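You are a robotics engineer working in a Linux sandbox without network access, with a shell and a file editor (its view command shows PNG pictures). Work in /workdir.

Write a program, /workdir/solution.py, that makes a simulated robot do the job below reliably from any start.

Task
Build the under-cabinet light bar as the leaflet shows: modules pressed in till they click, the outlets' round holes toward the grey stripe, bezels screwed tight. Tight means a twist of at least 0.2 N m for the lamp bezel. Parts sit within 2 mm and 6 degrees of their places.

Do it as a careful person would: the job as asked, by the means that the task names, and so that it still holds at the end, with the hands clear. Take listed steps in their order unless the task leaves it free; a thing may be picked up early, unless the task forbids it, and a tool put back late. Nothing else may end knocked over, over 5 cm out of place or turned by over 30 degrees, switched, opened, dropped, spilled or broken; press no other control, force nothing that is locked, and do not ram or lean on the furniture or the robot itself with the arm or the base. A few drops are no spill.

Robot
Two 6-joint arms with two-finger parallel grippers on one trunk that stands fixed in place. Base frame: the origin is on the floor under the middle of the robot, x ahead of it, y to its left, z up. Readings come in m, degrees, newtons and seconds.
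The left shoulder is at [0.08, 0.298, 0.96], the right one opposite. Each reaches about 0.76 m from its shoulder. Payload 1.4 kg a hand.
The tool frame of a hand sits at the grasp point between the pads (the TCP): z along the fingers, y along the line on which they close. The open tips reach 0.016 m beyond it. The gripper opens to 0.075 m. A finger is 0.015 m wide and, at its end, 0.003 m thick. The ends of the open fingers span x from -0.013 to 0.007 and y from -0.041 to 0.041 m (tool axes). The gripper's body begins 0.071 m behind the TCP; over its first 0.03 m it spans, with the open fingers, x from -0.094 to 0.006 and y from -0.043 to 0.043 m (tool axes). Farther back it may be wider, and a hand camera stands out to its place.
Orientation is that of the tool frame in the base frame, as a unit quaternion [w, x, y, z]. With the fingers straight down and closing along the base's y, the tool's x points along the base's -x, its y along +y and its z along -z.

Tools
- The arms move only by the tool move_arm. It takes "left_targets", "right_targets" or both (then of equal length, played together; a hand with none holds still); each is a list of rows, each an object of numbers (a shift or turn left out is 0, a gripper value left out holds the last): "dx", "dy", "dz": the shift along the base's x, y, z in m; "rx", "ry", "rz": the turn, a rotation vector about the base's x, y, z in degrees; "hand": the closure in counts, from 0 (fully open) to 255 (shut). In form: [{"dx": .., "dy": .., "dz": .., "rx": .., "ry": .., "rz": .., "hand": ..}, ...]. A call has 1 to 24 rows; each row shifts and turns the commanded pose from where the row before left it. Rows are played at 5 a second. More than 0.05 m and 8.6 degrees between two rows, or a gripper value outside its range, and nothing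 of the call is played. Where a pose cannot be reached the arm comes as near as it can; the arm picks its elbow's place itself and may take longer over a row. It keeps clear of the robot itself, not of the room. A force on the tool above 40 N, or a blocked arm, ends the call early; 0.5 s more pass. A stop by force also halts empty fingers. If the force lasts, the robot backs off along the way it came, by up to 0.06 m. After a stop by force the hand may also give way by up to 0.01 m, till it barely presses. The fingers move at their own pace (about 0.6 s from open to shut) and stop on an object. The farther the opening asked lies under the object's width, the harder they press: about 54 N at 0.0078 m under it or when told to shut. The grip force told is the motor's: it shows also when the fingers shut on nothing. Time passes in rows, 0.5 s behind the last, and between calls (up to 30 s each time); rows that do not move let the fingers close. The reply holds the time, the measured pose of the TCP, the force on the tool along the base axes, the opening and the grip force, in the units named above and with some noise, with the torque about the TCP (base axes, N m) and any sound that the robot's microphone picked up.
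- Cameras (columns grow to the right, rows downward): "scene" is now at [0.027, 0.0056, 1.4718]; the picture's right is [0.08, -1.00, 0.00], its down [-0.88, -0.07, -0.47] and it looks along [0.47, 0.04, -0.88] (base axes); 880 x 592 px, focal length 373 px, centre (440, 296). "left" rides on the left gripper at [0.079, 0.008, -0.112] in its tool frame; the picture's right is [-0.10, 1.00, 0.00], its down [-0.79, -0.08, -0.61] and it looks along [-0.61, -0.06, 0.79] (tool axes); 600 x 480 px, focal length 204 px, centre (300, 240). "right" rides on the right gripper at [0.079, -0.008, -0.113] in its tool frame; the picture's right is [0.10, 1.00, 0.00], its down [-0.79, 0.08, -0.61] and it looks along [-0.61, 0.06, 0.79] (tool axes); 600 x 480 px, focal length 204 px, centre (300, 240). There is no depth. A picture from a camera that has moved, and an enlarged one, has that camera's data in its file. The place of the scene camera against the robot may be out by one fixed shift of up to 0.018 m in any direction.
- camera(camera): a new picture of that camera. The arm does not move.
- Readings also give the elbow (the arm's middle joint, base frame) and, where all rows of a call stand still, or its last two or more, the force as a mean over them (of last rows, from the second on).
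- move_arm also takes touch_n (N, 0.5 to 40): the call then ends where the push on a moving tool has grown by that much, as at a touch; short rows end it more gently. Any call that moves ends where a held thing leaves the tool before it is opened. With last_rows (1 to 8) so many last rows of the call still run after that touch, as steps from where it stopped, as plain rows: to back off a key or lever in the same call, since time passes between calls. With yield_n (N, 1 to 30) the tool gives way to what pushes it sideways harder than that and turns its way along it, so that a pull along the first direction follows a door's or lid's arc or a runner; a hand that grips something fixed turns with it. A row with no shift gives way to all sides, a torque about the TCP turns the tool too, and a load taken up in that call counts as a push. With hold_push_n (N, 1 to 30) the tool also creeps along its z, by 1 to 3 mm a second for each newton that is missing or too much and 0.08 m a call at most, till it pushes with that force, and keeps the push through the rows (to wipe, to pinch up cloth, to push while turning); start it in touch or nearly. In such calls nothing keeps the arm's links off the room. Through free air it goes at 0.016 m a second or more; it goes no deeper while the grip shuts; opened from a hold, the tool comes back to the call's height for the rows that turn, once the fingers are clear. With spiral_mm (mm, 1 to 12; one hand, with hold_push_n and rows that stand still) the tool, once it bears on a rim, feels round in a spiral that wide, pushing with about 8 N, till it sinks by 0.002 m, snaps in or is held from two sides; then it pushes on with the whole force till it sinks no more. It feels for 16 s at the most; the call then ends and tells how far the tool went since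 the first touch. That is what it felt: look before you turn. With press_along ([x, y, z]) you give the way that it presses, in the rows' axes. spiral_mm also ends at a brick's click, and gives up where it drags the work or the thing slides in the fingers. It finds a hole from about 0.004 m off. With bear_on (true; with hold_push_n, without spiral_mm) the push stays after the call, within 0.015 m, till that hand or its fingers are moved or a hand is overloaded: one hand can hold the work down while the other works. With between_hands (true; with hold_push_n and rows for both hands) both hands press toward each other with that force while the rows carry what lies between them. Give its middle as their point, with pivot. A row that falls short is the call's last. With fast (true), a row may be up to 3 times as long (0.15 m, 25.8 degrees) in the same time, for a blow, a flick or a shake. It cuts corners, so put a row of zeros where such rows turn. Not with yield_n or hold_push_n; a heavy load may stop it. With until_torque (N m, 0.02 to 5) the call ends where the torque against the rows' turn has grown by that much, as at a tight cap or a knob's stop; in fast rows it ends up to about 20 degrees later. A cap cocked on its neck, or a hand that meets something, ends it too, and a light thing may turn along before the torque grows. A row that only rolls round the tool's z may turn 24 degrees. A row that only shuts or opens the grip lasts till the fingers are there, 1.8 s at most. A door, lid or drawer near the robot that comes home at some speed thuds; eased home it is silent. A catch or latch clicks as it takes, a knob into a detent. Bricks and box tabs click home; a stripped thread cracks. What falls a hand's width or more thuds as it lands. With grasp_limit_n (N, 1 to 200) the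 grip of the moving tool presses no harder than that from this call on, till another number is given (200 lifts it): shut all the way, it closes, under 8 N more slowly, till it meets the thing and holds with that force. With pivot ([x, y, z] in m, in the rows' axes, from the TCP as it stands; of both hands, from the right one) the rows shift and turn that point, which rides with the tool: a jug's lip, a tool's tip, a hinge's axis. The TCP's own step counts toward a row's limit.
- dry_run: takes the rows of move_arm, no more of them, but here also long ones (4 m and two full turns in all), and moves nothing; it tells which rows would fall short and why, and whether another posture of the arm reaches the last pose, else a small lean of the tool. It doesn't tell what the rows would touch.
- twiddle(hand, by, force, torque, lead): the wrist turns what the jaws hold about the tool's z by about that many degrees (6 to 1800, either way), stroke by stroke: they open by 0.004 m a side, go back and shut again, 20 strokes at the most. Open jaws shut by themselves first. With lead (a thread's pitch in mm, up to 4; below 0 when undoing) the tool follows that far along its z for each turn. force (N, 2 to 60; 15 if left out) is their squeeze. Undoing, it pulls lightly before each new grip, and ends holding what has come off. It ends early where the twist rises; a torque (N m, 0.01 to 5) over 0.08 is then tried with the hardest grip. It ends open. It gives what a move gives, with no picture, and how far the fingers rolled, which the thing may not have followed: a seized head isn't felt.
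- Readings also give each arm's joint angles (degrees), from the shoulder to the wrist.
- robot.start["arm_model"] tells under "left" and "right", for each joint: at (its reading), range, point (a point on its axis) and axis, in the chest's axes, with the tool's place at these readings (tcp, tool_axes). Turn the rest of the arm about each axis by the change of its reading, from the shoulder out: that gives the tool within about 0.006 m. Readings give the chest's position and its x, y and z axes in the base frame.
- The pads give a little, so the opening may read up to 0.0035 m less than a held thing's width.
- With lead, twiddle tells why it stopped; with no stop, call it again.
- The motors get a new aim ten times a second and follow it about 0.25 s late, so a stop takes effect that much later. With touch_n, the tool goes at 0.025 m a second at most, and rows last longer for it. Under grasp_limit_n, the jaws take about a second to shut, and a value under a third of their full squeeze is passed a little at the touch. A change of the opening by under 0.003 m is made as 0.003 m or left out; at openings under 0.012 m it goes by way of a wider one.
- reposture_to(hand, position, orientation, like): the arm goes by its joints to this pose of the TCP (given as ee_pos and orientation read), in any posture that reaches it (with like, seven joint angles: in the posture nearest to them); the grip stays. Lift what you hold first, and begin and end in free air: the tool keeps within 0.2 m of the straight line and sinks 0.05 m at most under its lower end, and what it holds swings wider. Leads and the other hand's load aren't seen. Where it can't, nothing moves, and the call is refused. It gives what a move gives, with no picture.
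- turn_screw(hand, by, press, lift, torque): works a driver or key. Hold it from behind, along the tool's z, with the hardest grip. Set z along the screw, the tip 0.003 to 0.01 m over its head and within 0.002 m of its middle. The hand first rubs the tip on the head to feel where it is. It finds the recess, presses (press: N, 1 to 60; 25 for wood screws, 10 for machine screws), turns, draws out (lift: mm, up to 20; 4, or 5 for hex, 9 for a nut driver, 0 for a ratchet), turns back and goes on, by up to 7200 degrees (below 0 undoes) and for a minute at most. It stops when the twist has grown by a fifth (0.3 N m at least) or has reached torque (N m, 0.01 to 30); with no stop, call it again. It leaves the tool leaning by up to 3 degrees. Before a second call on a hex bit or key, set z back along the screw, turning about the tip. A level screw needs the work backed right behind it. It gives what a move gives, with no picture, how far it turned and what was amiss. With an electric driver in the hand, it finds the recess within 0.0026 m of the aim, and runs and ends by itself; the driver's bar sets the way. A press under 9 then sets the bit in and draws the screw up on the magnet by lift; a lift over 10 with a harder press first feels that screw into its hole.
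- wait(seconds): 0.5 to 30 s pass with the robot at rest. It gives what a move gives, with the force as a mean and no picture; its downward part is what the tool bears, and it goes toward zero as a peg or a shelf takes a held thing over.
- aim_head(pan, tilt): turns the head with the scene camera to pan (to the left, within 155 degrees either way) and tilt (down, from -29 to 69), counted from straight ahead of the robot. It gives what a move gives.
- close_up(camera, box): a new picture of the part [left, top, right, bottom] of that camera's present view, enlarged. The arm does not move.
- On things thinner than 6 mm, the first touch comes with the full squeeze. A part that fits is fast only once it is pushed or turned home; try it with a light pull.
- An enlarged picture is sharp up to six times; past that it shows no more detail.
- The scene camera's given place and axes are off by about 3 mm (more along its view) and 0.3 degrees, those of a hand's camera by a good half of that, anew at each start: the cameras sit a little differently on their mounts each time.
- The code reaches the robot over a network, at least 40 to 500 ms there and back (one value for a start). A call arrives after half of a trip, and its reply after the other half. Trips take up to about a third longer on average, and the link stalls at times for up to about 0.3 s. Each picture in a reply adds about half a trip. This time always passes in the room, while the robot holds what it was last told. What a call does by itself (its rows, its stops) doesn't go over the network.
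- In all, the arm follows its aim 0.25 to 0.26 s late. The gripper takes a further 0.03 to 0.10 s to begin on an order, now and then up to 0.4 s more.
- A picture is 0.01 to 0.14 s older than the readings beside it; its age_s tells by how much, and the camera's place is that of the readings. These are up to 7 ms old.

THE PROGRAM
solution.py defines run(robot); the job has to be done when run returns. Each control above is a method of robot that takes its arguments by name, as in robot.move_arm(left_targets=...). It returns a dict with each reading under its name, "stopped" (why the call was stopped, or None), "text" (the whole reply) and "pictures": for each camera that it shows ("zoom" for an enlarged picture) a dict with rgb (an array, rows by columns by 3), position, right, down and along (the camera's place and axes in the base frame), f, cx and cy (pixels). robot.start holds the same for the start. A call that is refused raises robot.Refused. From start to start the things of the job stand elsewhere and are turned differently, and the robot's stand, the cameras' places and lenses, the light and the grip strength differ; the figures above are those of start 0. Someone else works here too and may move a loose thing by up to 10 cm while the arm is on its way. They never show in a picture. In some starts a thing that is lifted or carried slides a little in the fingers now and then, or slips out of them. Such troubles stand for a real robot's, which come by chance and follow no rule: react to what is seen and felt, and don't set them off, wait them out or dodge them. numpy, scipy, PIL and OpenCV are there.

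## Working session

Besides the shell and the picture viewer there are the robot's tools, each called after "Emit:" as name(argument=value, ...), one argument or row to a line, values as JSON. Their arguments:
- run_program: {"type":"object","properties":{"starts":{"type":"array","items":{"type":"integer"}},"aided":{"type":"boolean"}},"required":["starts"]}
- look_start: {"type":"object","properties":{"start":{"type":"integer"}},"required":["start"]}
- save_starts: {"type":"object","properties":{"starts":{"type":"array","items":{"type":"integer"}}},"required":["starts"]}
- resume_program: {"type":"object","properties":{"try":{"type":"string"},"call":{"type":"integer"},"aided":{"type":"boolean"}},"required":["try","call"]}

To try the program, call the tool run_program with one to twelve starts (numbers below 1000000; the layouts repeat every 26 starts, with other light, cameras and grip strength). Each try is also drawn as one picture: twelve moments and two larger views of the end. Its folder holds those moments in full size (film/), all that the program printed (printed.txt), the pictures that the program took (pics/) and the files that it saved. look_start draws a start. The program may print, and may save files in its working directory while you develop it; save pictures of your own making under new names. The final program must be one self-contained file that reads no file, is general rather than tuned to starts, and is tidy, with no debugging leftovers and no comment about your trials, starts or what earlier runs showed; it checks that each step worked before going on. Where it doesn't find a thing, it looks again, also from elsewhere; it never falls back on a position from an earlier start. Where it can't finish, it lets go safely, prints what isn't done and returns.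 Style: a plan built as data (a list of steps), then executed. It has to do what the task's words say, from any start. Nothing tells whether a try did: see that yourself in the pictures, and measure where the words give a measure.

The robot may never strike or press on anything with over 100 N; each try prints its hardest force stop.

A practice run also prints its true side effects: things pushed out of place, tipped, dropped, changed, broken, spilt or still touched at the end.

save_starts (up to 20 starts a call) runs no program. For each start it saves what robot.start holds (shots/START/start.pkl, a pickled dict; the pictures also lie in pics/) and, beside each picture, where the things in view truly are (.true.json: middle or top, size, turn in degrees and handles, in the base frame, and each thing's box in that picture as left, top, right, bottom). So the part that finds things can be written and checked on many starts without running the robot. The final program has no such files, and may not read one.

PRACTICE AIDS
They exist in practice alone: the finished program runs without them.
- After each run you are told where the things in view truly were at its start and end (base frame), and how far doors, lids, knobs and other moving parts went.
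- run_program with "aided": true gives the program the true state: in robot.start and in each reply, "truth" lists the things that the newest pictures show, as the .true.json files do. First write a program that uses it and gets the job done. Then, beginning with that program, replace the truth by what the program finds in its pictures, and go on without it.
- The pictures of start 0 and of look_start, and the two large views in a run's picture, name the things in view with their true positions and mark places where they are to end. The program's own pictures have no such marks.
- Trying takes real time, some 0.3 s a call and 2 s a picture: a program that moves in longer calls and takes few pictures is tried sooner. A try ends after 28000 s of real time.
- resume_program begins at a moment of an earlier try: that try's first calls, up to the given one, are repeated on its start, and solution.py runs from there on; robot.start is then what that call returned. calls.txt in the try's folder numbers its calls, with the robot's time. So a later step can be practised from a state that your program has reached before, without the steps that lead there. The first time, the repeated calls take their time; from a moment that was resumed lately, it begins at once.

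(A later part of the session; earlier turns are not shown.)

```bash
cd /workdir; cat src/h_bench.py; cat src/e_arm.py
```

```text
# ---------------------------------------------------------------- keeping track of the table

CALIBRATION_VIEWS = [(0.45, 0.16, 0.88, -10, 15), (0.56, 0.16, 0.88, -20, 38), (0.50, 0.18, 0.87, 40, 15),
                     (0.47, 0.20, 0.87, -85, 20), (0.36, 0.17, 0.87, -30, 25), (0.46, 0.16, 0.86, -20, 0)]
HIGH_VIEWS = [(0.42, 0.2, 0.9, -15, 0), (0.52, 0.2, 0.95, -15, 18), (0.3, 0.12, 0.92, -75, 10)]
HEAD_AIMS = [(0, 56), (10, 50), (-10, 62)]
TILES = list(itertools.product([(0.5, 0.84), (0.18, 0.53)], [(0.15, 0.58), (-0.2, 0.2), (-0.58, -0.15)]))
NUDGED = (1.5, 1.5, 0.3)
FOUND, CLEAR, HOUSING_FOUND = 0.42, 0.62, 0.56
CLEARANCE, UNSEEN = 28 * MM, 25 * MM


def mirrored(side, x, y, z, heading, tilt):
    """A tool pose that is given for the left arm, for either arm."""
    sign = 1 if side == "left" else -1
    return frame((x, y * sign, z), attitude(heading * sign, tilt))


class Bench:
    """Knows what lies where, and moves the hands about above it."""

    def __init__(self, robot):
        self.robot, self.tracker = robot, Tracker()
        self.arms = {side: Arm(robot, self.tracker, side) for side in SIDES}
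        self.arm, self.calibrated = self.arms[SIDES[0]], False
        self.needed, self.parts, self.missed = collections.Counter(), [], collections.deque(maxlen=5)
        self.clutter, self.leaflet, self.mishaps = None, None, []

    def things(self, without=None):
        loose = [(SHAPES[part.form], part.pose) for part in self.parts if part is not without]
        return [(self.tracker.built, self.tracker.bar()), (LEAFLET, self.leaflet), *loose]

    def room(self, without=None, more=()):
        shifts = {side: self.tracker.state[SHIFT_STATE[side]] * MM for side in SIDES}
        return Room(self.clutter, [*self.things(without), *more], self.mishaps, shifts)

    def calibrate(self):
        """Finds the housing and uses it to learn the arms' and cameras' errors."""
        tracker, arms = self.tracker, list(self.arms.values())
        move_both(*arms, *(arm.sweep(PARK_JOINTS[arm.side]) for arm in arms))
        for pan, tilt in HEAD_AIMS:
            self.robot.aim_head(pan=pan, tilt=tilt)
            picture = self.head_picture()
            tracker.place_bar(find_bar(overhead([picture], picture.read), BAR), (30, 30, 5))
            if tracker.fit([picture], "bar", 6) >= 0.5:
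                break
        else:
            raise Trouble("the housing isn't to be seen")
        fitted = collections.Counter()
        for view in CALIBRATION_VIEWS:
            move_both(*arms, *(arm.sweep(arm.wanted(mirrored(arm.side, *view))) for arm in arms))
            for arm in arms:
                span, rolls = [(40, np.arange(-8, 9, 2)), (25, np.arange(-6, 7, 2)), (20, (0,)), (10, (0,))][
                    min(3, fitted[arm.side])]
                fitted[arm.side] += tracker.fit([arm.picture()], "bar", span, rolls, least=0.6) >= 0.6
        move_both(*arms, *(arm.sweep(PARK_JOINTS[arm.side]) for arm in arms))
        log("calibrated", dict(fitted), tracker.state[BAR_STATE], tracker.state[SCENE_STATE])  #D
        if min(fitted[side] for side in SIDES) < 3:
            tracker.reset()
            raise Trouble("the hand cameras don't make out the housing")
        self.calibrated = True

    def head_picture(self):
        return Picture("scene", self.robot.camera(camera="scene")["pictures"]["scene"])

    def head_view(self):
        """The table as the head sees it, in detail. The housing's place is brought up to date."""
        tracker, whole = self.tracker, self.head_picture()
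        pictures, eye = [whole], tracker.camera(whole)
        for xs, ys in TILES:
            corners = whole.project(apply(inverse(eye), list(itertools.product(xs, ys, (TABLE_Z, BAR_Z)))))
            low, high = (np.clip(corner, 0, whole.size).round() for corner in (corners.min(0), corners.max(0)))
            pictures.append(Picture("scene", enlarge(self.robot, "scene", low, high)))
        view, fresh = overhead(pictures, eye), tracker.twin()
        fresh.place_bar(find_bar(view, tracker.built, round(yaw_of(tracker.bar()))), (8, 8, 1.5))
        tracker.loosen(BAR_STATE, (3, 3, 0.7))
        shares = fresh.fit(pictures, "bar", 14), tracker.fit(pictures, "bar", 14)
        log("head: bar %.2f %.2f" % shares, fresh.state[BAR_STATE], tracker.state[BAR_STATE])  #D
        if shares[0] > shares[1] + 0.03:
            tracker.state, tracker.cov = fresh.state, fresh.cov
        if tracker.built is BAR:
            tracker.state[BAR_STATE][2] = yaw_by_stripe(view, tracker.bar())
        return view

    def hand_views(self):
        """Stretches of the table as the hand cameras see them from high up."""
        for view, side in itertools.product(HIGH_VIEWS, SIDES):
            arm = self.call_up(side)
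            self.travel(arm, mirrored(side, *view))
            whole = arm.picture()
            self.tracker.fit([whole], "bar", 14, least=0.7)
            boxes = [(whole.size * (left, 0), whole.size * (left + 0.5, 0.5)) for left in (0.05, 0.45)]
            yield overhead([Picture(side, enlarge(self.robot, side, *box)) for box in boxes], self.tracker.camera(whole))

    def misses(self, part):
        """How often such a part was sought in vain at this place."""
        return sum(other.kind == part.kind and other.near(part, 12 * MM) for other in self.missed)

    def lacking(self):
        return self.needed - collections.Counter(part.kind for part in self.parts if self.misses(part) < 2)

    def note_parts(self, found):
        """Adds the new ones among the parts found, as far as they are needed."""
        known = self.parts + [part for part in found if not any(part.near(other, 28 * MM) for other in self.parts)]
        known.sort(key=lambda part: (self.misses(part), not part.checked))
        self.parts = [part for kind, count in self.needed.items()
                      for part in [other for other in known if other.kind == kind][:count]]
        log("survey", len(found), *["%s(%d,%d)%s" % (p.form, *p.pose[:2, 3] * 1000, "" if p.sure else "?" if p.checked else "!") for p in self.parts])  #D

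    def note_strays(self, view):
        """Seeks what is still lacking as having fallen, near where the last trouble was."""
        self.parts = [part for part in self.parts if self.misses(part) < 2]
        for kind in self.lacking():
            strays = find_strays(view, kind, self.things(), (self.mishaps or [self.tracker.bar()])[-1][:2, 3])
            self.note_parts([part for part in strays if self.misses(part) < 2][:1])

    def survey(self):
        """Looks for all parts that are still to be fitted: with the head, and if need be with the hands."""
        for arm in self.arms.values():
            self.park(arm)
        self.tracker.forget()
        view = self.head_view()
        bar = self.tracker.bar()
        found = find_parts(view, bar)
        for part in found:
            part.checked = self.clutter is None or any(old.checked and old.near(part, 12 * MM) for old in self.parts)
        self.parts, self.leaflet = [part for part in self.parts if not part.standing], find_leaflet(view, bar)
        self.note_parts(found)
        self.note_strays(view)
        self.clutter = find_clutter(view, bar, found + self.parts)
        keep(view.rgb, "survey")  #D
        views = self.hand_views()
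        while self.lacking() and (view := next(views, None)):
            keep(view.rgb, "survey")  #D
            self.note_parts(find_parts(view, self.tracker.bar()))
            self.note_strays(view)

    def travel(self, arm, goal):
        """Goes up as far as is needed to clear things, across, and straight down to the goal."""
        tracker, room, start = self.tracker, self.room(), arm.pose()
        if norm((goal - start)[:2, 3]) > 60 * MM:
            room.top = room.top.clip(TABLE_Z + UNSEEN)
        points, loaded = [finger_points(arm.gap), body_points(arm.side)], tracker.holder == arm.side
        if loaded:
            points += [apply(tracker.part(), hull) for hull in tracker.shape.hulls]
        for level in np.arange(min(start[2, 3], goal[2, 3], 0.96), 0.97, 0.012):
            ends = raised(start, max(0, level - start[2, 3])), raised(goal, max(8 * MM, level - goal[2, 3]))
            way = np.array([tracker.tool(arm.side, q, 0) for q in np.linspace(*map(arm.wanted, ends), 60)])
            if room.headroom(way, np.vstack(points), 12).min() > CLEARANCE:
                break
        if level > start[2, 3] + 2 * MM:
            arm.go(ends[0], 15 * MM, rest=2)
        arm.follow(arm.sweep(arm.wanted(ends[1]), arm.wanted(ends[0]), pace=0.5 if loaded else 0.8), rest=2)
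        arm.follow(arm.line(goal, ends[1], 10 * MM))

    def park(self, arm):
        if abs(arm.q - PARK_JOINTS[arm.side]).max() > 8:
            self.travel(arm, self.tracker.tool(arm.side, PARK_JOINTS[arm.side], 0))

    def call_up(self, side):
        """One arm, with the other one out of its way."""
        self.park(self.arms[SIDES[side == SIDES[0]]])
        self.arm = self.arms[side]
        return self.arm

    def find_housing(self, pictures, spot):
        """Fits the housing near its known place; a fit that is far off at a spot in view must be clearly better."""
        tracker, far = self.tracker, self.tracker.twin()
        share = tracker.fit(pictures, "bar", 8, least=HOUSING_FOUND)
        if tracker.holder and 0.05 < share < 0.78:
            far.loosen(BAR_STATE, (4, 4, 1))
            other = far.fit(pictures, "bar", 22, (-4, -2, 0, 2, 4), HOUSING_FOUND, max(0.65, share + 0.06))
            jump = norm(apply(far.seen(pictures[0], "bar") @ inverse(tracker.seen(pictures[0], "bar")), spot) - spot)
            log("  far %.2f %.2f jump %.1f" % (share, other, jump * 1000))  #D
            if other > share + np.interp(jump / MM, (0, 10), (0.01, 0.06)):
                tracker.state, tracker.cov, share = far.state, far.cov, other
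        return share

    def look(self, arm, span, wide=False, rolls=(0,)):
        """Fits the followed part, and in a wide look the housing too.

        Returns the enlarged picture and the shares of the part's and the housing's edges that were found.
        """
        tracker, corners = self.tracker, self.tracker.shape.corners
        pictures = [arm.picture()] if wide else []
        middle = apply(tracker.seen(arm.view(), "part"), corners.mean(0))
        pictures.append(arm.picture(middle, 0.05 if wide else np.ptp(corners, axis=0).max() / 2 + (10 + span) * MM))
        housing = self.find_housing(pictures, middle) if wide else 0.0
        share = tracker.fit(pictures[-1:], "part", span, rolls, least=FOUND)
        shown(tracker, pictures, share, housing, wide)  #D
        return pictures[-1], share, housing

    def viewpoints(self, place, axis=None):
        """Arms and poses that show a place from several sides; an axis is one to look along."""
        room, options = self.room(), []
        for side, back in itertools.product(SIDES, (-0.08, -0.04, 0.0, 0.05, 0.1, 0.15, 0.2)):
            away, mount = outward(side, place), self.tracker.mounts[side]
            angles = np.array(list(itertools.product(heading_of(away) + np.arange(-90, 91, 15), (-10, 5, 20, 35, 50))))
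            poses = np.array([frame(place[:3, 3] - back * away + (0, 0, 0.09), attitude(*pair)) for pair in angles])
            eyes, seen = poses @ mount, (np.linalg.inv(poses) @ place)[:, :3, 3]
            rays = unit(place[:3, 3] - eyes[:, :3, 3])
            sights = place[:3, 3] - np.arange(0.06, 0.18, 0.01)[:, None, None] * rays
            costs = room.cost(side, poses, OPEN) + 20 * abs(back) - (0 if axis is None else 8 * abs(rays @ axis))
            costs += 6 * hand_shape(OPEN).hides(seen, mount[:3, 3], 6 * MM) + 3 * (abs(angles[:, 1] - 20) > 20)
            costs += 8 * (room.height(sights, 4) > sights[..., 2]).any(0)
            costs += NOWHERE * ((rays * eyes[:, :3, 2]).sum(1) < 0.77)
            options += [(cost, side, pose, ray) for cost, pose, ray in zip(costs, poses, rays) if cost < 20]
        options.sort(key=lambda option: option[0])
        while options:
            _, side, pose, ray = options[0]
            yield side, pose
            options = [option for option in options if option[3] @ ray < 0.9]
# ---------------------------------------------------------------- arms

FRICTION = np.array([0.36, 1.4, 0.7, 0.68, 0.66, 0.58])
STIFFNESS = np.array([80, 80, 80, 10, 10, 10]) * DEG
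PARK_JOINTS = {"left": np.array([55.0, 10, 90, 75, 0, 0]), "right": np.array([-55.0, 10, 90, 75, 0, 0])}
OPEN = 75 * MM
DOWN = np.array([0, 0, -1.0])


class Trouble(Exception):
    """Something didn't go as it should."""


def read_pose(reply, side):
    w, x, y, z = reply[side + "_orientation"]
    return frame(reply[side + "_ee_pos"], Rotation.from_quat([x, y, z, w]).as_matrix())


def counts(gap):
    return float(np.clip(255 * (1 - gap / OPEN), 0, 255))


class Arm:
    """Moves one arm to true poses, leading each joint by its friction."""

    def __init__(self, robot, tracker, side):
        self.robot, self.tracker, self.side = robot, tracker, side
        self.q = joints(side, read_pose(robot.start, side))
        self.aim, self.lag = self.q.copy(), np.zeros(6)
        self.friction = FRICTION.copy()
        self.doubt = np.array([np.diag([0.5, (0.3 * friction) ** 2]) for friction in FRICTION])
        self.reply, self.gap, self.clicks = robot.start, robot.start[side + "_finger_gap"], 0
        model, eye = robot.start["arm_model"][side], Picture(side, robot.start["pictures"][side])
        chest = frame(robot.start["chest position"], np.array(robot.start["chest axes"]).T)
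        u, _, vt = np.linalg.svd(np.array(model["tool_axes"]).T)
        tracker.mounts[side] = inverse(chest @ frame(model["tcp"], u @ vt)) @ eye.read

    def pose(self):
        return self.tracker.tool(self.side, self.q, self.lag)

    def view(self):
        """A stand-in for a picture taken now, to tell where things would show."""
        return View(self.side, (self.q, self.lag, self.gap))

    def wanted(self, pose):
        return self.tracker.readings(self.side, pose, self.lag)

    def note(self, reply):
        q = joints(self.side, read_pose(reply, self.side))
        self.tracker.arm_moved(self.side, np.maximum(abs(q - self.q) - 0.1, 0))
        self.q, self.reply, self.gap = q, reply, reply[self.side + "_finger_gap"]
        self.clicks += bool(re.search(r"heard:.*(snap|click)", reply["text"]))
        if reply["stopped"]:
            self.restart()

    def restart(self):
        """After a stop the robot aims at where the tool is."""
        self.aim = self.q.copy()
        self.doubt[:, 0, 0] += 2

    def line(self, pose, start=None, step=25 * MM):
        """Joint readings along a straight way."""
        start = self.pose() if start is None else start
        shift, spin = pose[:3, 3] - start[:3, 3], rotvec(pose[:3, :3] @ start[:3, :3].T)
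        n = max(1, math.ceil(norm(shift) / step), math.ceil(norm(spin) / (5 * DEG)))
        return [self.wanted(frame(start[:3, 3] + shift * k / n, rot(spin * k / n) @ start[:3, :3]))
                for k in range(1, n + 1)]

    def sweep(self, goal, start=None, pace=1.0):
        """Joint readings along a way on which all joints turn evenly."""
        start = self.q if start is None else start
        n = 1
        while True:
            path = [start + (goal - start) * k / n for k in range(n + 1)]
            longest = max(self._steps(a, b) for a, b in zip(path, path[1:])) / pace
            if longest <= 1:
                return path[1:]
            n = math.ceil(n * longest)

    def _steps(self, a, b):
        distance, angle = apart(forward(self.side, a), forward(self.side, b))
        return max(distance / 0.045, angle / 8)

    def strain(self, q, point, force):
        """How far the soft joints' aim must lie beyond them for a point of the tool to push so."""
        return jacobian(self.side, q, point)[:3].T @ force / STIFFNESS

    def rows(self, path, point=(0, 0, 0), force=(0, 0, 0)):
        """Rows for a way of joint readings; the commanded pose is taken to follow them."""
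        rows, last = [], self.q
        for q in path:
            moving = np.clip(abs(q - last) / 0.15, 0, 1)
            self.lag = self.lag + moving * (np.sign(q - last) - self.lag)
            rows += self.rows_to(q + self.lag * self.friction + (self.strain(q, point, force) if any(force) else 0))
            last = q
        return rows

    def rows_to(self, aim):
        rows = []
        for q in self.sweep(aim, self.aim):
            a, b = forward(self.side, self.aim), forward(self.side, q)
            values = np.r_[b[:3, 3] - a[:3, 3], rotvec(b[:3, :3] @ a[:3, :3].T) / DEG]
            rows.append(dict(zip(("dx", "dy", "dz", "rx", "ry", "rz"), map(float, values))))
            self.aim = q.copy()
        return rows

    def play(self, rows, may_stop=False, **options):
        """Plays rows and tells whether all of them ran."""
        for first in range(0, len(rows), 24):
            self.note(self.robot.move_arm(**{self.side + "_targets": rows[first:first + 24]}, **options))
            if self.reply["stopped"] and may_stop:
                return False
            if self.reply["stopped"]:
                raise Trouble(f"the {self.side} arm was stopped: {self.reply['stopped']}")
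        return True

    def follow(self, path, rest=3):
        """Goes a way through free air."""
        start = self.q
        before = (self.q, self.aim, self.lag)  #D
        self.play(self.rows(path) + [{}] * rest)
        moves(self, before, path, rest)  #D
        if rest > 1:
            self.learn(start, path[-1])

    def learn(self, start, goal):
        """Where the joints came to rest tells of their true aim and their friction."""
        error = self.q - goal
        if apart(forward(self.side, self.q), forward(self.side, goal))[0] > 0.03:
            self.restart()
            raise Trouble(f"the {self.side} arm didn't get where it was sent")
        self.doubt[:, 0, 0] += 0.02 + np.minimum(abs(self.q - start) / 120, 0.4)
        self.doubt[:, 1, 1] += (0.03 * FRICTION) ** 2
        sliding = ((self.q - start) * self.lag > 0.3) | (error * self.lag < -0.15)
        for k in np.flatnonzero(sliding & (abs(self.lag) > 0.9)):
            slope = np.array([1, -self.lag[k]])
            gain = self.doubt[k] @ slope / (slope @ self.doubt[k] @ slope + 0.1)
            self.doubt[k] -= np.outer(gain, slope @ self.doubt[k])
            self.aim[k], self.friction[k] = (self.aim[k], self.friction[k]) + gain * np.clip(error[k], -2, 2)
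        self.friction = np.clip(self.friction, 0.3 * FRICTION, 2 * FRICTION)

    def go(self, pose, step=25 * MM, rest=3):
        self.follow(self.line(pose, step=step), rest)

    def rise(self, height, step=10 * MM):
        self.go(raised(self.pose(), height), step, rest=2)

    def bear(self, keys, point, rest=1, **options):
        """Goes through pairs of a pose and the force with which a point of the tool is to push there."""
        rows = []
        self.lag[1] = 1
        for pose, force in keys:
            q = self.wanted(pose)
            rows += self.rows_to(q + self.lag * self.friction * (1, 1, 1, 0, 0, 0) + self.strain(q, point, force))
        return self.play(rows + [{}] * rest, **options)

    def firm_push(self, pose, point, force):
        """The straightest push with this downward force that the soft joints can give, if there is one."""
        q, away = self.wanted(pose), outward(self.side, pose)
        for slant in np.arange(0, 0.46, 0.05):
            push = force * (DOWN + slant * away)
            distance, angle = apart(forward(self.side, q), forward(self.side, q + self.strain(q, point, push)))
            if distance < 0.122 and angle < 18:
                return push
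        return None

    def relax(self):
        """Stops pushing, and stays."""
        self.play(self.rows_to(self.q + np.clip(self.aim - self.q, -0.5 * self.friction, 0.5 * self.friction)) + [{}])

    def spread(self, gap):
        if abs(gap - self.gap) > 1.5 * MM:
            self.play([{"hand": counts(gap)}])

    def shut(self, force):
        self.play([{"hand": 255}, {}], grasp_limit_n=force)

    def picture(self, around=None, radius=None):
        """The hand camera's whole view, or an enlarged one round a point in the camera's axes."""
        if around is None:
            data = self.robot.camera(camera=self.side)["pictures"][self.side]
        else:
            whole = self.robot.start["pictures"][self.side]
            size = np.array(np.shape(whole["rgb"])[1::-1])
            middle = np.array([whole["cx"], whole["cy"]]) + whole["f"] * around[:2] / around[2]
            half = size / size[1] * np.clip(whole["f"] * radius / around[2], size[1] / 12, size[1] / 2.2)
            middle = np.clip(middle, half + 0.01, size - half - 0.01)
            data = enlarge(self.robot, self.side, middle - half, middle + half)
        picture = Picture(self.side, data)
        q = joints(self.side, picture.read @ inverse(self.tracker.mounts[self.side]))
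        picture.hand = (q, self.lag.copy(), self.gap)
        return picture


def enlarge(robot, camera, low, high):
    return robot.close_up(camera=camera, box=[float(v) for v in (*low, *high)])["pictures"]["zoom"]


def move_both(left, right, left_path, right_path):
    starts = left.q, right.q
    rows = [left.rows(left_path), right.rows(right_path)]
    count = max(map(len, rows)) + 3
    rows = [own + [{}] * (count - len(own)) for own in rows]
    for first in range(0, count, 24):
        reply = left.robot.move_arm(left_targets=rows[0][first:first + 24], right_targets=rows[1][first:first + 24])
        left.note(reply)
        right.note(reply)
        if reply["stopped"]:
            raise Trouble(f"the arms were stopped: {reply['stopped']}")
    left.learn(starts[0], left_path[-1])
    right.learn(starts[1], right_path[-1])
```

```bash
cd /workdir; cat src/j_fitter.py
```

```text
# ---------------------------------------------------------------- fitting

SIDE_PUSHES = (1.6, 2.3, 3.0, 3.7, 4.4)
NUDGES = [(0, 0), (0, 0), (-1.5, 1.5), (-1.5, -1.5), (1.5, 0), (-2.5, 0)]
PRESSES = (8, 12, 16, 19, 22, 25, 28, 31, 34)
FEEL = 3.0
TIGHT = 0.3


class Astray(Trouble):
    """A part that was let go isn't in its seat."""


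class Fitter(Handler):
    """Fits parts to the housing."""

    @property
    def clicks(self):
        return sum(arm.clicks for arm in self.arms.values())

    def offset(self, arm, seat):
        """The followed part's pose in its seat's axes."""
        tracker = self.tracker
        if tracker.holder == "bar":
            return inverse(seat) @ tracker.part()
        return inverse(tracker.bar() @ seat) @ arm.pose() @ tracker.part()

    def depth(self, arm, seat):
        """How many mm the part still has to sink."""
        return self.offset(arm, seat)[2, 3] / MM

    def within(self, arm, seat, depth, aside=2.5, lean=5):
        """Whether the part is over its seat and no more than so many mm short of it."""
        offset = self.offset(arm, seat)
        near = -3 * MM < offset[2, 3] < depth * MM and norm(offset[:2, 3]) < aside * MM and lean_of(offset) < lean
        return near and self.tracker.shape is not None

    def entered(self, arm, kind, seat, slack=0.0):
        """Whether the held part is well in its seat."""
        entry = ENTRIES[kind]
        return self.clicks > 0 or self.within(arm, seat, entry.inside, entry.aside + slack, 2 * entry.aside)

    def look_at_work(self, arm, span=4):
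        """Finds the housing and the followed part in one look."""
        tracker = self.tracker
        tracker.loosen(BAR_STATE, NUDGED)
        tracker.loosen(PART_STATE, np.ones(6) * bool(self.held))
        picture, part, housing = self.look(arm, span, wide=True)
        if housing < HOUSING_FOUND:
            raise Trouble("the housing isn't where it was")
        if self.held and part < 0.55:
            self.check_hold(arm)
        elif self.held and self.held.kind == "outlet" and facing("outlet", picture, tracker.seen(picture, "part")) < -0.4:
            raise Trouble("the outlet faces the wrong way")
        return part

    def approach(self, arm, pose):
        if norm((arm.pose() - pose)[:2, 3]) > 15 * MM or apart(arm.pose(), pose)[1] > 12:
            self.travel(arm, pose)
        else:
            arm.go(pose, 6 * MM)

    def still_lies(self, arm, seat, base, others):
        """Tells, with the next part in hand, whether the loose part that it is to cover is in its seat."""
        tracker = self.tracker
        self.travel(arm, self.tool_for(raised(tracker.bar() @ seat, (ENTRIES[self.held.kind].height + 42) * MM)))
        self.look_at_work(arm)
        probe = tracker.twin()
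        probe.built = assembled(others).joined(tracker.shape, inverse(tracker.bar()) @ arm.pose() @ tracker.part())
        probe.follow(SHAPES[base.kind], base.seat, (1, 1, 0.7, 1.5, 1.5, 0), "bar")
        picture = arm.picture(apply(probe.seen(arm.view(), "part"), (0, 0, 0)), 0.04)
        share = probe.fit([picture], "part", 2, least=FOUND)
        offset = inverse(base.seat) @ probe.part()
        led = colours(picture, probe.seen(picture, "bar") @ upright(*base.seat[:2, 3], 0), patch((-4, 4), (-4, 4), 20.6))
        yellow = np.median(tint(led, np.zeros(3))[2])
        shown(probe, [picture], share, 0, False)  #D
        log("  beneath", base.kind, "%.2f yellow %.2f" % (share, yellow), rel(offset))  #D
        covered = base.kind == "reflector" or yellow < 0.22
        return covered and share >= FOUND and norm(offset[:3, 3]) < 2.5 * MM and lean_of(offset) < 5

    def lean_in(self, arm, kind, seat, nudge):
        """Dips one edge of the part into its seat, slides it till it meets the wall, and rights it."""
        tracker, entry = self.tracker, ENTRIES[kind]
        axes = tracker.bar()[:3, :3]
        lead, inboard = outward(arm.side, tracker.bar() @ seat), np.zeros(3)
        if kind in MODULES:
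            lead = axes @ unit(np.sign(lead @ axes) * (1, 1, 0))
        if kind == "cover":
            lead, inboard = axes[:, 0] * np.sign(axes[0, 0]), -np.sign(seat[1, 3]) * axes[:, 1]
        aside = (nudge[0] * lead + nudge[1] * np.cross((0, 0, 1), lead) * (kind != "cover")) * MM

        def tool(lean, back, up, out=0.0):
            pose = raised(tracker.bar() @ seat, entry.height * MM)
            pose = tipped(pose[:3, 3] + lead * entry.reach * MM, lead, lean * LEAN * np.sign(entry.reach)) @ pose
            return self.tool_for(shifted(pose, aside - (back * lead + up * DOWN + out * inboard) * MM))

        def bear(*keys):
            arm.bear(keys, tracker.part()[:3, 3])
            log("  bear", rel(inverse(frame(rotation=seat[:3, :3].T)) @ self.offset(arm, seat) @ frame(rotation=seat[:3, :3].T)), np.round(keys[-1][1], 1))  #D
            return (tool(1, -1, -2) - arm.pose())[:3, 3] * (1, 1, 0) / MM, self.depth(arm, seat)

        self.approach(arm, tool(1, entry.back, 14, 4))
        self.look_at_work(arm)
        arm.go(tool(1, entry.back, 4, 4), 3 * MM)
        hug = 1.8 * inboard
        if kind == "cover":
            self.settle(arm, tool(1, entry.back, 2.5, 3), (2.5, 2.5, 2))
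            arm.play(arm.rows(arm.line(tool(1, entry.back, 2.5)), tracker.part()[:3, 3], hug) + [{}] * 2)
        else:
            arm.go(tool(1, entry.back, -2), 2 * MM, rest=0)
        left, dipped = bear(*[(tool(1, entry.back, -2), hug + share * FEEL * DOWN) for share in (0.3, 0.6, 1)])
        push = 0 * lead
        for strength in SIDE_PUSHES:
            before = left @ lead
            push = lead if kind == "cover" else unit(left + lead * max(1, 4 - before))
            left, depth = bear((tool(1, 0, -2), hug + strength * push + FEEL * DOWN))
            if depth < dipped - 2.5 or left @ lead < -1.2:
                push = 0 * lead
                break
            if depth < dipped - 0.6 and before - 0.5 < left @ lead < 1.5:
                break
        bear(*[(tool(lean, 0, -2), hug + 1.2 * push + FEEL * DOWN) for lean in (0.67, 0.33, 0)])

    def sink(self, arm, kind, seat, rock=0.0):
        """Lets the part down as far as it goes easily, rocking it by so many degrees."""
        floor, before = ENTRIES[kind].floor, np.inf
        while floor + 1 < self.depth(arm, seat) < before - 0.7:
            before = self.depth(arm, seat)
            pose = raised(self.tracker.bar() @ seat, max(floor, before - 4) * MM)
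            ways = [tipped(pose[:3, 3], turn(2, 90 * k)[0], rock) for k in range(4 if rock else 1)] + [np.eye(4)]
            arm.bear([(self.tool_for(way @ pose), (FEEL + 1 + rock) * DOWN) for way in ways], self.tracker.part()[:3, 3])
            log("  sunk", rel(self.offset(arm, seat)), rock)  #D
        arm.relax()
        self.look_at_work(arm)
        log("  in?", rel(self.offset(arm, seat)))  #D

    def insert(self, arm, kind, seat):
        """Brings the held part well into its seat."""
        entry = ENTRIES[kind]
        for nudge in NUDGES:
            self.lean_in(arm, kind, seat, nudge)
            self.sink(arm, kind, seat)
            if not self.entered(arm, kind, seat) and self.within(arm, seat, entry.height + 2):
                self.sink(arm, kind, seat, rock=2.5)
            if self.entered(arm, kind, seat):
                return
            arm.rise((entry.height + 8 - self.depth(arm, seat)) * MM, 4 * MM)
        raise Trouble(f"the {kind} doesn't go into its seat")

    def press(self, arm, pose, point, most=PRESSES[-1]):
        """Pushes down harder and harder till there is a click or the arm can do no more."""
        arm.lag[:] = 0
        push, clicks = FEEL * DOWN, self.clicks
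        for force in PRESSES:
            harder = arm.firm_push(pose, point, force)
            if self.clicks > clicks or force > most or harder is None:
                break
            if not arm.bear([(pose, (push + harder) / 2), (pose, harder)], point, 2, may_stop=True):
                return
            push = harder
            log("  press", force, push, arm.reply[arm.side + "_ft_force"], (arm.pose() - pose)[:3, 3] * 1000, self.clicks)  #D
        arm.bear([(pose, share * push) for share in (0.6, 0.3, 0)], point, 2)

    def push_home(self, arm, kind, seat, up, most):
        """Presses a part that stands in its seat, so many mm short of home, with the fingertips."""
        tracker, gap = self.tracker, {"cover": 0, "lamp": 24 * MM}.get(kind, 27 * MM)
        top = {"cover": 30, "lamp": 15.6}.get(kind, 32) * MM
        tip, room = np.array([5, 0, 15.5]) * MM, self.room()
        headings = np.arange(0, 360, 10 if kind in ROUND else 90 if kind in MODULES else 180)
        angles = np.array(list(itertools.product(headings, np.arange(3, 46, 3))))
        poses = np.array([frame((0, 0, top) - attitude(*pair) @ tip, attitude(*pair)) for pair in angles])
        costs = room.cost(arm.side, raised(tracker.bar() @ seat, 4 * MM) @ poses, gap) + (angles[:, 1] / 20) ** 2
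        if costs.min() >= NOWHERE:
            raise Trouble(f"the {kind} can't be pressed")

        def tool(height):
            return raised(tracker.bar() @ seat, height * MM) @ poses[costs.argmin()]

        arm.spread(gap)
        self.approach(arm, tool(up + 16))
        self.look_at_work(arm)
        self.settle(arm, tool(up + 5), (3, 1.5, 3))
        arm.go(tool(up), 3 * MM, rest=0)
        for height in np.arange(up, -2, -2):
            arm.bear([(tool(max(0, height)), 4 * DOWN)], tip)
        log("  tips on", angles[costs.argmin()], (arm.pose() - tool(0))[:3, 3] * 1000)  #D
        self.press(arm, tool(0), tip, most)
        arm.rise(30 * MM)

    def inspect_seat(self, arm, kind, seat, play, good, up=0.0, strict=False):
        """Tells whether a part that was let go is no more than so many mm (good) short of its seat.

        Play is how far it can lie off (mm, degrees). In doubt it is looked at from other sides too;
        if it isn't found at all, the tracker stops following it.
        """
        tracker, seen, play = self.tracker, False, np.array(play, float)
        others = (pose for side, pose in self.viewpoints(tracker.bar() @ seat) if side == arm.side)
        for pose in itertools.chain([None], itertools.islice(others, 2)):
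            if pose is not None:
                arm.spread(OPEN)
                self.travel(arm, pose)
            if seen:
                tracker.loosen(PART_STATE, play / 2)
            else:
                play *= 1 if pose is None else 1.8
                tracker.follow(SHAPES[kind], raised(seat, up * MM), play, "bar")
            share = self.look_at_work(arm, 2 * max(play[:3]))
            log("  sits", rel(self.offset(arm, seat)))  #D
            if share >= (CLEAR if strict else FOUND) and self.within(arm, seat, good, 1.8, 3 if strict else 5):
                return True
            seen |= share >= FOUND and self.depth(arm, seat) > -3
        if not seen:
            tracker.forget()
        return False

    def slide_on(self, arm, kind, seat):
        self.insert(arm, kind, seat)
        self.release(arm)
        arm.rise(30 * MM)
        arm.spread(50 * MM)

    def push_flush(self, arm, kind, seat):
        for most in (12, 22, 0):
            if self.inspect_seat(arm, kind, seat, (0.4, 0.6, 6, 1, 1, 0.5), 1.2 if most == 12 else 1.9, 2):
                return
            if not self.within(arm, seat, 20, 3):
                raise Astray("the cover isn't on its rail")
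            if most:
                self.push_home(arm, kind, seat, max(0, self.depth(arm, seat)), most)
                arm.spread(50 * MM)
        raise Trouble("the cover doesn't sit flush")

    def press_in(self, arm, kind, seat):
        self.insert(arm, kind, seat)
        if not self.clicks:
            self.press(arm, self.tool_for(self.tracker.bar() @ seat), self.tracker.part()[:3, 3])
        self.release(arm, 8 * MM)
        arm.rise(30 * MM)

    def click_home(self, arm, kind, seat):
        sits = self.inspect_seat(arm, kind, seat, (0.5, 0.5, 3, 1, 1, 0.5), 5)
        if not sits and not self.clicks:
            raise Astray(f"the {kind} isn't down in its seat")
        if sits and (not self.clicks or self.depth(arm, seat) > 2.5):
            self.push_home(arm, kind, seat, max(1, self.depth(arm, seat)), 22 if self.clicks else PRESSES[-1])
        if not self.clicks:
            raise Trouble(f"the {kind} hasn't clicked")

    def lay_in(self, arm, kind, seat):
        self.insert(arm, kind, seat)
        arm.bear([(self.tool_for(self.tracker.bar() @ seat), FEEL * DOWN)], self.tracker.part()[:3, 3], 2)
        self.release(arm)
        arm.rise(25 * MM)

    def put_over(self, arm, kind, seat):
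        """Lowers the held part straight till it rests, and lets go."""
        tracker, entry = self.tracker, ENTRIES[kind]

        def above(height):
            return self.tool_for(raised(tracker.bar() @ seat, height * MM))

        for _ in range(4):
            self.approach(arm, above(entry.height + 16))
            self.look_at_work(arm)
            self.settle(arm, above(entry.height + 2), (2, 2, 3))
            arm.go(above(entry.floor + 2), 3 * MM, rest=0)
            arm.bear([(above(entry.floor), force * DOWN) for force in (1, 2, 3)], tracker.part()[:3, 3], 2)
            arm.relax()
            self.look_at_work(arm)
            log("  on?", rel(self.offset(arm, seat)))  #D
            if self.entered(arm, kind, seat):
                return self.release(arm, 15 * MM)
            arm.go(above(entry.height + 6), 4 * MM)
        raise Trouble(f"the {kind} doesn't go onto its seat")

    def lay_on(self, arm, kind, seat):
        self.put_over(arm, kind, seat)
        arm.rise(12 * MM)
        self.line_up(arm, seat)

    def swing(self, arm, place, hold):
        """Turns the open fingers round a place on the housing, till they have this pose in its axes."""
        place = self.tracker.bar() @ place
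        back = yaw_of(arm.pose() @ inverse(place @ hold))
        angles = np.linspace(back, 0, 2 + int(abs(back) / 7))
        arm.follow([arm.wanted(place @ upright(0, 0, 0, angle) @ hold) for angle in angles])

    def line_up(self, arm, seat):
        """Shuts the fingers lightly round a lamp and what lies on it, from two sides, to set them in line."""
        tracker, place, opening = self.tracker, upright(*seat[:2, 3], 3 * MM), 58 * MM

        def tool(hold, up=0):
            return raised(tracker.bar() @ place, up * MM) @ hold

        headings, tilt = choose_stroke(self.room(), arm.side, "lamp", tracker.bar() @ place, opening)
        first, second = sorted((grasp_pose("lamp", heading, tilt) for heading in headings[:16][[0, -1]]),
                               key=lambda hold: apart(arm.pose(), tool(hold))[1])
        log("  line up", headings[0], headings[-1], tilt)  #D
        tracker.follow(tracker.shape, seat, (2, 2, 2, 4, 4, 0), "bar")
        arm.spread(opening)
        self.approach(arm, tool(first, 36))
        self.look_at_work(arm)
        self.settle(arm, tool(first, 27), (3, 2.5, 4))
        arm.go(tool(first), 5 * MM)
        for hold in (first, second):
            if hold is second:
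                self.swing(arm, place, hold)
            self.settle(arm, tool(hold), (3, 2.5, 2.5))
            arm.shut(6)
            log("  pinched %.1f" % (arm.gap * 1000))  #D
            arm.spread(opening)
        arm.rise(45 * MM)

    def check_lying(self, arm, kind, seat):
        for strict in (True, True, False):
            if self.inspect_seat(arm, kind, seat, (2, 2, 2, 4, 4, 0), 1.8, strict=strict):
                return
            if not strict or not self.within(arm, seat, 8, 6, 15):
                raise Astray(f"the {kind} lies askew")
            self.line_up(arm, seat)

    def screw_tight(self, arm, kind, seat):
        tracker, place, opening = self.tracker, upright(*seat[:2, 3], 3 * MM), 70 * MM
        tracker.follow(SHAPES[kind], place, np.zeros(6), "bar")
        headings, tilt = choose_stroke(self.room(), arm.side, kind, tracker.bar() @ place, opening)
        log("  stroke", headings[0], headings[-1], tilt)  #D

        def tool(heading):
            return tracker.bar() @ place @ grasp_pose(kind, heading, tilt)

        arm.spread(opening)
        if norm(arm.pose()[:3, 3] - tool(0)[:3, 3]) > 25 * MM:
            self.travel(arm, tool(headings[0]))
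        turned, stops = 0.0, 0
        while stops < 2:
            self.swing(arm, place, grasp_pose(kind, headings[0], tilt))
            tracker.loosen(BAR_STATE, (1, 1, 0.3))
            share = tracker.fit([arm.picture()], "bar", 6, least=0.6)
            arm.shut(22)
            if turned > 1700 or abs(arm.gap - width_of(kind, 0)) > 3 * MM:
                raise Astray("the bezel doesn't come tight")
            start, point = arm.pose(), inverse(grasp_pose(kind, 0, tilt))[:3, 3]
            rows = arm.rows([arm.wanted(tool(heading)) for heading in headings[1:]], point, FEEL * DOWN)
            ran = arm.play(rows + [{}], may_stop=True, until_torque=TIGHT)
            angle = -yaw_of(arm.pose() @ inverse(start))
            turned, stops = turned + angle, 0 if ran else stops + 1 if angle < 20 else 1
            log("  turned %.0f" % turned, "%.2f" % share, tracker.state[BAR_STATE], "gap %.1f" % (arm.gap * 1000), arm.reply[arm.side + "_ft_torque"], (arm.pose() - tool(headings[-1]))[:3, 3] * 1000)  #D
            arm.relax()
            arm.spread(opening)
        arm.rise(35 * MM)
        if not self.inspect_seat(arm, kind, seat, (0.5, 0.5, 3, 2, 2, 0), 1.9):
            raise Trouble("the bezel is stiff before it is down")
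```

```bash
cd /workdir; sed -n 1,200p src/b_shapes.py; cat dev/lc.py; cat /tmp/body40.txt; cat dev/t_plan.py
```

```text
# ---------------------------------------------------------------- shapes (given in mm)

class Shape:
    """Edges for matching against pictures and convex solids for hiding them.

    The origin is the middle of the underside. Polarity +1 means brighter on the left of an
    edge's direction as seen from the camera, -1 darker, 0 not known.
    """

    def __init__(self):
        self.samples = np.zeros((0, 12))
        self.cones = []
        self.solids = []
        self.openings = []
        self.hulls = []
        self.rest = np.eye(4)

    @property
    def corners(self):
        return np.vstack(self.hulls)

    @property
    def middle(self):
        return (self.corners.min(0) + self.corners.max(0)) / 2

    def _add(self, points, tangents, polarity, out=(0, 0, 0), fillet=0.0, weight=1.0):
        block = np.zeros((len(points), 12))
        block[:, :3], block[:, 3:6], block[:, 6:9] = points * MM, tangents, out
        block[:, 9:] = polarity, fillet * MM, weight
        self.samples = np.vstack([self.samples, block])

    def line(self, a, b, polarity=0, step=1.5, trim=1.0, **more):
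        a, b = np.array(a, float), np.array(b, float)
        length = norm(b - a)
        along = np.linspace(trim, length - trim, max(2, int(length / step)))
        self._add(a + along[:, None] * unit(b - a), unit(b - a), polarity, **more)

    def rectangle(self, x, y, z, half_x, half_y, polarity=0, rise=1, **more):
        corners = [(x - half_x, y - half_y, z), (x + half_x, y - half_y, z),
                   (x + half_x, y + half_y, z), (x - half_x, y + half_y, z)]
        for k, side in enumerate([(0, -1), (1, 0), (0, 1), (-1, 0)]):
            self.line(corners[k], corners[(k + 1) % 4], polarity, out=unit(np.array([*side, rise])), **more)

    def circle(self, radius, z, polarity=0, y=0.0, rise=1, **more):
        angles = np.linspace(0, 2 * np.pi, int(radius * 3.5) + 8, endpoint=False)
        radial = np.c_[np.cos(angles), np.sin(angles), 0 * angles]
        self._add(radial * radius + (0, y, z), np.cross((0, 0, 1), radial), polarity,
                  out=unit(radial + (0, 0, rise)), **more)

    def solid(self, corners):
        corners = np.array(corners, float) * MM
        self.solids.append(np.unique(ConvexHull(corners).equations.round(7), axis=0))
        self.hulls.append(corners)

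    def joined(self, other, place, marked=False):
        """This shape with another one fixed to it, whose edges count only if they are marked."""
        whole, own, added = Shape(), self.samples, other.samples[marked & (other.samples[:, 11] >= 1)][::2]
        if other.cones:
            own = own[other.depth(apply(inverse(place), own[:, :3])) < -1.2 * MM]
        added[:, :3], added[:, 11] = apply(place, added[:, :3]), 1
        added[:, 3:9] = (added[:, 3:9].reshape(-1, 2, 3) @ place[:3, :3].T).reshape(-1, 6)
        whole.samples = np.vstack([own, added])
        whole.solids, whole.hulls = list(self.solids), list(self.hulls)
        for corners in other.hulls:
            whole.solid(apply(place, corners) / MM)
        whole.samples = whole.samples[whole.depth(whole.samples[:, :3]) < 1.2 * MM]
        return whole

    def depth(self, points):
        """How deep points lie within the solids; below 0 outside."""
        return np.max([-(points @ planes[:, :3].T + planes[:, 3]).max(-1) for planes in self.solids], 0)

    def box(self, x, y, z):
        self.solid(list(itertools.product(x, y, z)))

    def block(self, half_x, half_y, low, high, fillet=0.0, top=1.0, bottom=1.0):
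        """A box with its edges; top and bottom weigh the level ones."""
        self.box((-half_x, half_x), (-half_y, half_y), (low, high))
        trim = 1.0 + fillet
        if top:
            self.rectangle(0, 0, high, half_x, half_y, fillet=fillet, trim=trim, weight=top)
        if bottom:
            self.rectangle(0, 0, low, half_x, half_y, rise=-1, fillet=fillet, trim=trim, weight=bottom)
        for i, j in itertools.product((-1, 1), repeat=2):
            self.line((i * half_x, j * half_y, low), (i * half_x, j * half_y, high),
                      out=unit(np.array([i, j, 0])), fillet=fillet, trim=trim)

    def cone(self, low_radius, low, high_radius, high, y=0.0, outline=True):
        angles = np.arange(24) * np.pi / 12
        self.solid([(r * math.cos(a), y + r * math.sin(a), z)
                    for r, z in ((low_radius, low), (high_radius, high)) for a in angles])
        if outline:
            self.cones.append(np.array([low_radius, low, high_radius, high]) * MM)

    def edges(self, eye):
        """Points, directions, polarities and weights of the edges that show from a point."""
        s = self.samples
        points, tangents, out, fillet = s[:, :3], s[:, 3:6], s[:, 6:9], s[:, 10:11]
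        grazing = unit(np.cross(tangents, points - eye))
        facing = (grazing * out).sum(1, keepdims=True)
        outline = abs(facing) > math.sqrt(0.5)
        points = points + fillet * (np.where(outline, grazing * np.sign(facing), out) - math.sqrt(2) * out)
        found = [np.c_[points, tangents, s[:, 9], s[:, 11] * np.where(outline | (fillet < 1 * MM), 1, 0.15)[:, 0]]]
        for low_radius, low, high_radius, high in self.cones:
            slope = (high_radius - low_radius) / (high - low)
            cosine = (low_radius + slope * (eye[2] - low)) / (math.hypot(eye[0], eye[1]) + 1e-9)
            for sign in (-1, 1) if abs(cosine) < 0.95 else ():
                angle = math.atan2(eye[1], eye[0]) + sign * math.acos(cosine)
                radial = np.array([math.cos(angle), math.sin(angle), 0])
                a, b = radial * low_radius + (0, 0, low), radial * high_radius + (0, 0, high)
                steps = np.linspace(0.12, 0.88, max(2, int((high - low) / (1.5 * MM))))[:, None]
                found.append(np.c_[a + steps * (b - a), 0 * steps + unit(b - a), 0 * steps, 0 * steps + 1])
        found = np.vstack(found)
        points = found[:, :3]
        within, shut_in = np.zeros((2, len(points)), bool)
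        for radius, z in np.reshape(self.openings, (-1, 2)) * MM:
            below = (np.hypot(points[:, 0], points[:, 1]) < radius + 1e-4) & (points[:, 2] < z - 1e-4)
            below &= points[:, 2] > 1e-4
            way_out = points + (eye - points) * (z - points[:, 2:]) / np.maximum(eye[2] - points[:, 2:], 1e-6)
            within |= below
            shut_in |= below & (np.hypot(way_out[:, 0], way_out[:, 1]) > radius - 0.5 * MM)
        return found[~np.where(within, shut_in, self.hides(points, eye, -0.75 * MM))]

    def hides(self, points, eye, margin):
        hidden = np.zeros(len(points), bool)
        for planes in self.solids:
            height = points @ planes[:, :3].T + planes[:, 3] - margin
            climb = (eye - points) @ planes[:, :3].T
            cross = -height / np.where(abs(climb) < 1e-12, 1e-12, climb)
            enter = np.where(climb <= -1e-12, cross, 0).max(1).clip(0)
            hidden |= enter < np.where(climb > -1e-12, cross, 1).min(1).clip(None, 1)
        return hidden


class Fallen(Shape):
    """A part as it lies after a fall: the origin is under the pinch, x points to the side that comes up next."""

    def __init__(self, own, up, next_up, pinch):
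        super().__init__()
        across = unit(np.cross(up, next_up))
        axes = unit(np.array([np.cross(across, up), across, up]))
        rest = frame(-axes @ pinch * MM, axes)
        self.own, self.rest = own, raised(rest, -apply(rest, own.corners)[:, 2].min())
        self.pinch = max(apply(self.rest, np.array(pinch) * MM)[2], 12 * MM)
        for corners in own.hulls:
            self.solid(apply(self.rest, corners) / MM)

    def edges(self, eye):
        edges = self.own.edges(apply(inverse(self.rest), eye))
        edges[:, :3], edges[:, 3:6] = apply(self.rest, edges[:, :3]), edges[:, 3:6] @ self.rest[:3, :3].T
        return edges


SOCKETS = (172, 0, -172)
POCKETS = (110, 62, -62, -110)
BAR_END = 215


def bar_shape():
    """The housing; its origin is the middle of its top."""
    shape = Shape()
    shape.box((-40, 40), (-BAR_END, BAR_END), (-32, 0))
    shape.rectangle(0, 0, 0, 40, BAR_END, 1, step=2.5)
    for y in POCKETS:
        shape.rectangle(0, y, 0, 17.5, 14.5, -1)
    for y in SOCKETS:
        shape.circle(20, 5.8, -1, y=y)
        shape.cone(24, 0, 23.5, 5.8, y=y, outline=False)
    return shape


def module_shape(kind):
    shape = Shape()
    shape.block(17.2, 14.2, 1.4, 21.2, top=0)
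    shape.block(21.05, 17.5, 21.2, 32.05, fillet=1.5)
    if kind == "switch":
        shape.box((-13, 13), (-8.9, 8.9), (32, 35))
        shape.rectangle(0, 0, 35, 13, 8.9, weight=0.3)
    if kind == "usb":
        for x in (-6.8, 6.8):
            shape.rectangle(x, 0, 32.05, 2.4, 6.85, weight=0.2)
    return shape


def cover_shape():
    """The slot opens toward -y."""
    shape = Shape()
    shape.block(40.05, 7.75, 0.2, 29.9, fillet=0.65, bottom=0)
    shape.line((-40, 7.75, 0.2), (40, 7.75, 0.2))
    for x in (-1, 1):
        shape.line((40 * x, -7.75, 0.2), (40 * x, 7.75, 0.2))
        shape.line((40 * x, -7.75, 0.2), (12.75 * x, -7.75, 0.2))
    shape.samples[abs(shape.samples[:, 4]) > 0.5, 11] = 3
    return shape


def lamp_shape():
    shape = Shape()
    shape.cone(19.4, 0, 19.4, 15.6)
    shape.cone(8.5, 15.6, 7.2, 20.6)
import sys; sys.path.insert(0,'/workdir/dev')
exec(open('/workdir/dev/replay.py').read())
class Dummy:
    Refused=KeyError
    start=None
def cell(run,k):
    return restore(Dummy(),'/workdir/runs/%s/ck_%s.pkl'%(run,k))
quiet(); c = Builder(Counted(robot), make_plan()); c.regain()
S = int(os.getcwd().split('start')[-1]); anyhow = dict.fromkeys(SIDES, 0)
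def step_of(p): return next(s for s in reversed(c.plan) if s.kind == p.kind)
def attempt(name, f):
    log('#####', name)
    try:
        if not c.informed: c.regain()
        f()
    except (Trouble, robot.Refused) as e:
        log('TROUBLE', e); c.informed = False; c.mishaps.append(c.arm.pose())
def best(p): return choose_grasp(c.room(p), p.form, p.pose, anyhow)
def bring(p, g=None):
    for _ in range(3):
        gg = g or best(p); log('grasp', p.form, rel(p.pose)[[0, 1, 5]], gg)
        arm = c.go_for(p, gg)
        if arm:
            log('held', rel(inverse(grasp_pose(p.form, gg.heading, gg.tilt)) @ inverse(c.tracker.part())))
            return c.put_by(arm, step_of(p))
def hardest():
    p = max(c.parts, key=lambda p: best(p).cost % 900); bring(p)
def shortest(kind):
    a, poses, price = skewed_grasps(kind); opts = []
    for p in c.parts:
        if p.kind != kind: continue
        for side in SIDES:
            op = OPENING[kind] * MM if kind in ROUND else OPEN
            cost = c.room(p).cost(side, p.pose @ poses, op) + price + 1000 * (a[:, 3] < a[:, 3].max() - .1) + abs(a[:, 1] - 60) / 2
            opts.append((Grasp(cost.min(), side, op, *a[cost.argmin()]), id(p), p))
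    g, _, p = min(opts); bring(p, g)
def near():
    p = min((p for p in c.parts if p.kind == 'lens'), key=lambda p: p.pose[0, 3])
    a, poses = square_grasps('lens'); cost = c.room(p).cost('left', p.pose @ poses, .054) + 1000 * (a[:, 1] != 45)
    arm = c.take(p, Grasp(0, 'left', .054, *a[cost.argmin()]))
    places = np.array([upright(.2, -.12, TABLE_Z, y) for y in range(0, 360, 5)])
    cost = c.room().cost('left', places @ inverse(c.tracker.part()), .054); log('near cost', cost.min())
    if cost.min() > 100: return c.put_by(arm, step_of(p))
    c.set_down(arm, places[cost.argmin()]); c.parts.remove(p); c.survey()
    bring(min((p for p in c.parts if p.kind == 'lens'), key=lambda p: p.pose[0, 3]))
if S == 0:
    attempt('near', near)
    for k in ('lens', 'bezel'): attempt(k, lambda: shortest(k))
elif S == 5:
    attempt('hardest', hardest)
    for k in ('reflector', 'lamp', 'outlet'): attempt(k, lambda: shortest(k))
else:
    for k in range(3): attempt('hardest', hardest)
    if S == 12: attempt('cover', lambda: shortest('cover'))
c.withdraw()
exec(open('/workdir/dev/lc.py').read())
cells=pickle.load(open('/workdir/dev/cells.pkl','rb')); rng=np.random.default_rng(int(sys.argv[1]))
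import builtins
def log(*a): pass
for s in sorted(cells):
    if len(sys.argv)>2 and str(s) not in sys.argv[2:]: continue
    name,st,cov,M=cells[s]; c=cell(name,0); tr=c.tracker; tr.state,tr.cov=st.copy(),cov; t=time.time(); msg=[]
    c.parts=[Part(p.kind,M@p.pose@upright(0,0,0,rng.uniform(0,360) if int(sys.argv[1]) else 0),checked=True) for p in c.parts]; c.mishaps=[]
    c.leaflet=M@c.leaflet; bar=tr.bar()
    def tag(p,g): return '%s%s%d'%(p.kind[:3],g.side[0].upper(),g.tilt)+('' if is_square(p.form,g) else '[s%d b%d -%d]'%(skew_of(p.form,g.heading),g.bank,g.short))+('(%.0f)'%g.cost if g.cost>11 else '')
    def put(p,g,step):
        gp=grasp_pose(p.kind,g.heading-skew_of(p.kind,g.heading),g.tilt,0,g.short); r=c.room(without=p); on=onward_costs(r,step,p.form,bar)
        for lean in (0,6,12,20):
            cost,place=choose_spot(r,bar,g.side,p.kind,inverse(gp),on,lean)
            if cost<NOWHERE: break
        msg.append(tag(p,g)+'>'+('%.0f'%cost if cost>6 else '')+('L%d'%lean if lean else ''))
        if place is not None: p.pose=upright(*place[:2,3],TABLE_Z,yaw_of(place))
    for step in c.plan:
        if step.kind in ('lamp','reflector'):
            for _ in range(6):
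                p,g=next(c.hemmed_in(),(None,None))
                if p is None: break
                if g.cost>=NOWHERE: msg.append('g:%s:FAIL'%p.kind); p.pose=upright(.3,0,.74); continue
                msg.append('g:'); put(p,g,next(x for x in reversed(c.plan) if x.kind==p.kind))
        for hop in range(4):
            p,g=c.choose(step); r=c.room(without=p); on=onward_costs(r,step,p.form,bar)
            if g.cost>=NOWHERE: msg.append('%s:FAIL'%p.kind); break
            gp=grasp_pose(p.kind,g.heading-skew_of(p.kind,g.heading),g.tilt)
            mc=mount_costs(r,g.side,step,bar,np.array([upright(0,0,0,a)@gp for a in np.arange(SYMMETRY[p.kind])*360/SYMMETRY[p.kind]])).min()
            if mc<detour_cost(p.kind,on)+(g.tilt/30)**2+1+3*hop and is_square(p.form,g): msg.append(tag(p,g)+('m%.0f'%mc if mc>4 else '')); break
            put(p,g,step)
        c.parts.remove(p); c.done.add(step.name); c.take_stock()
    print(s,'%.0fs'%(time.time()-t),st[[57,60]],*msg,flush=True)
```

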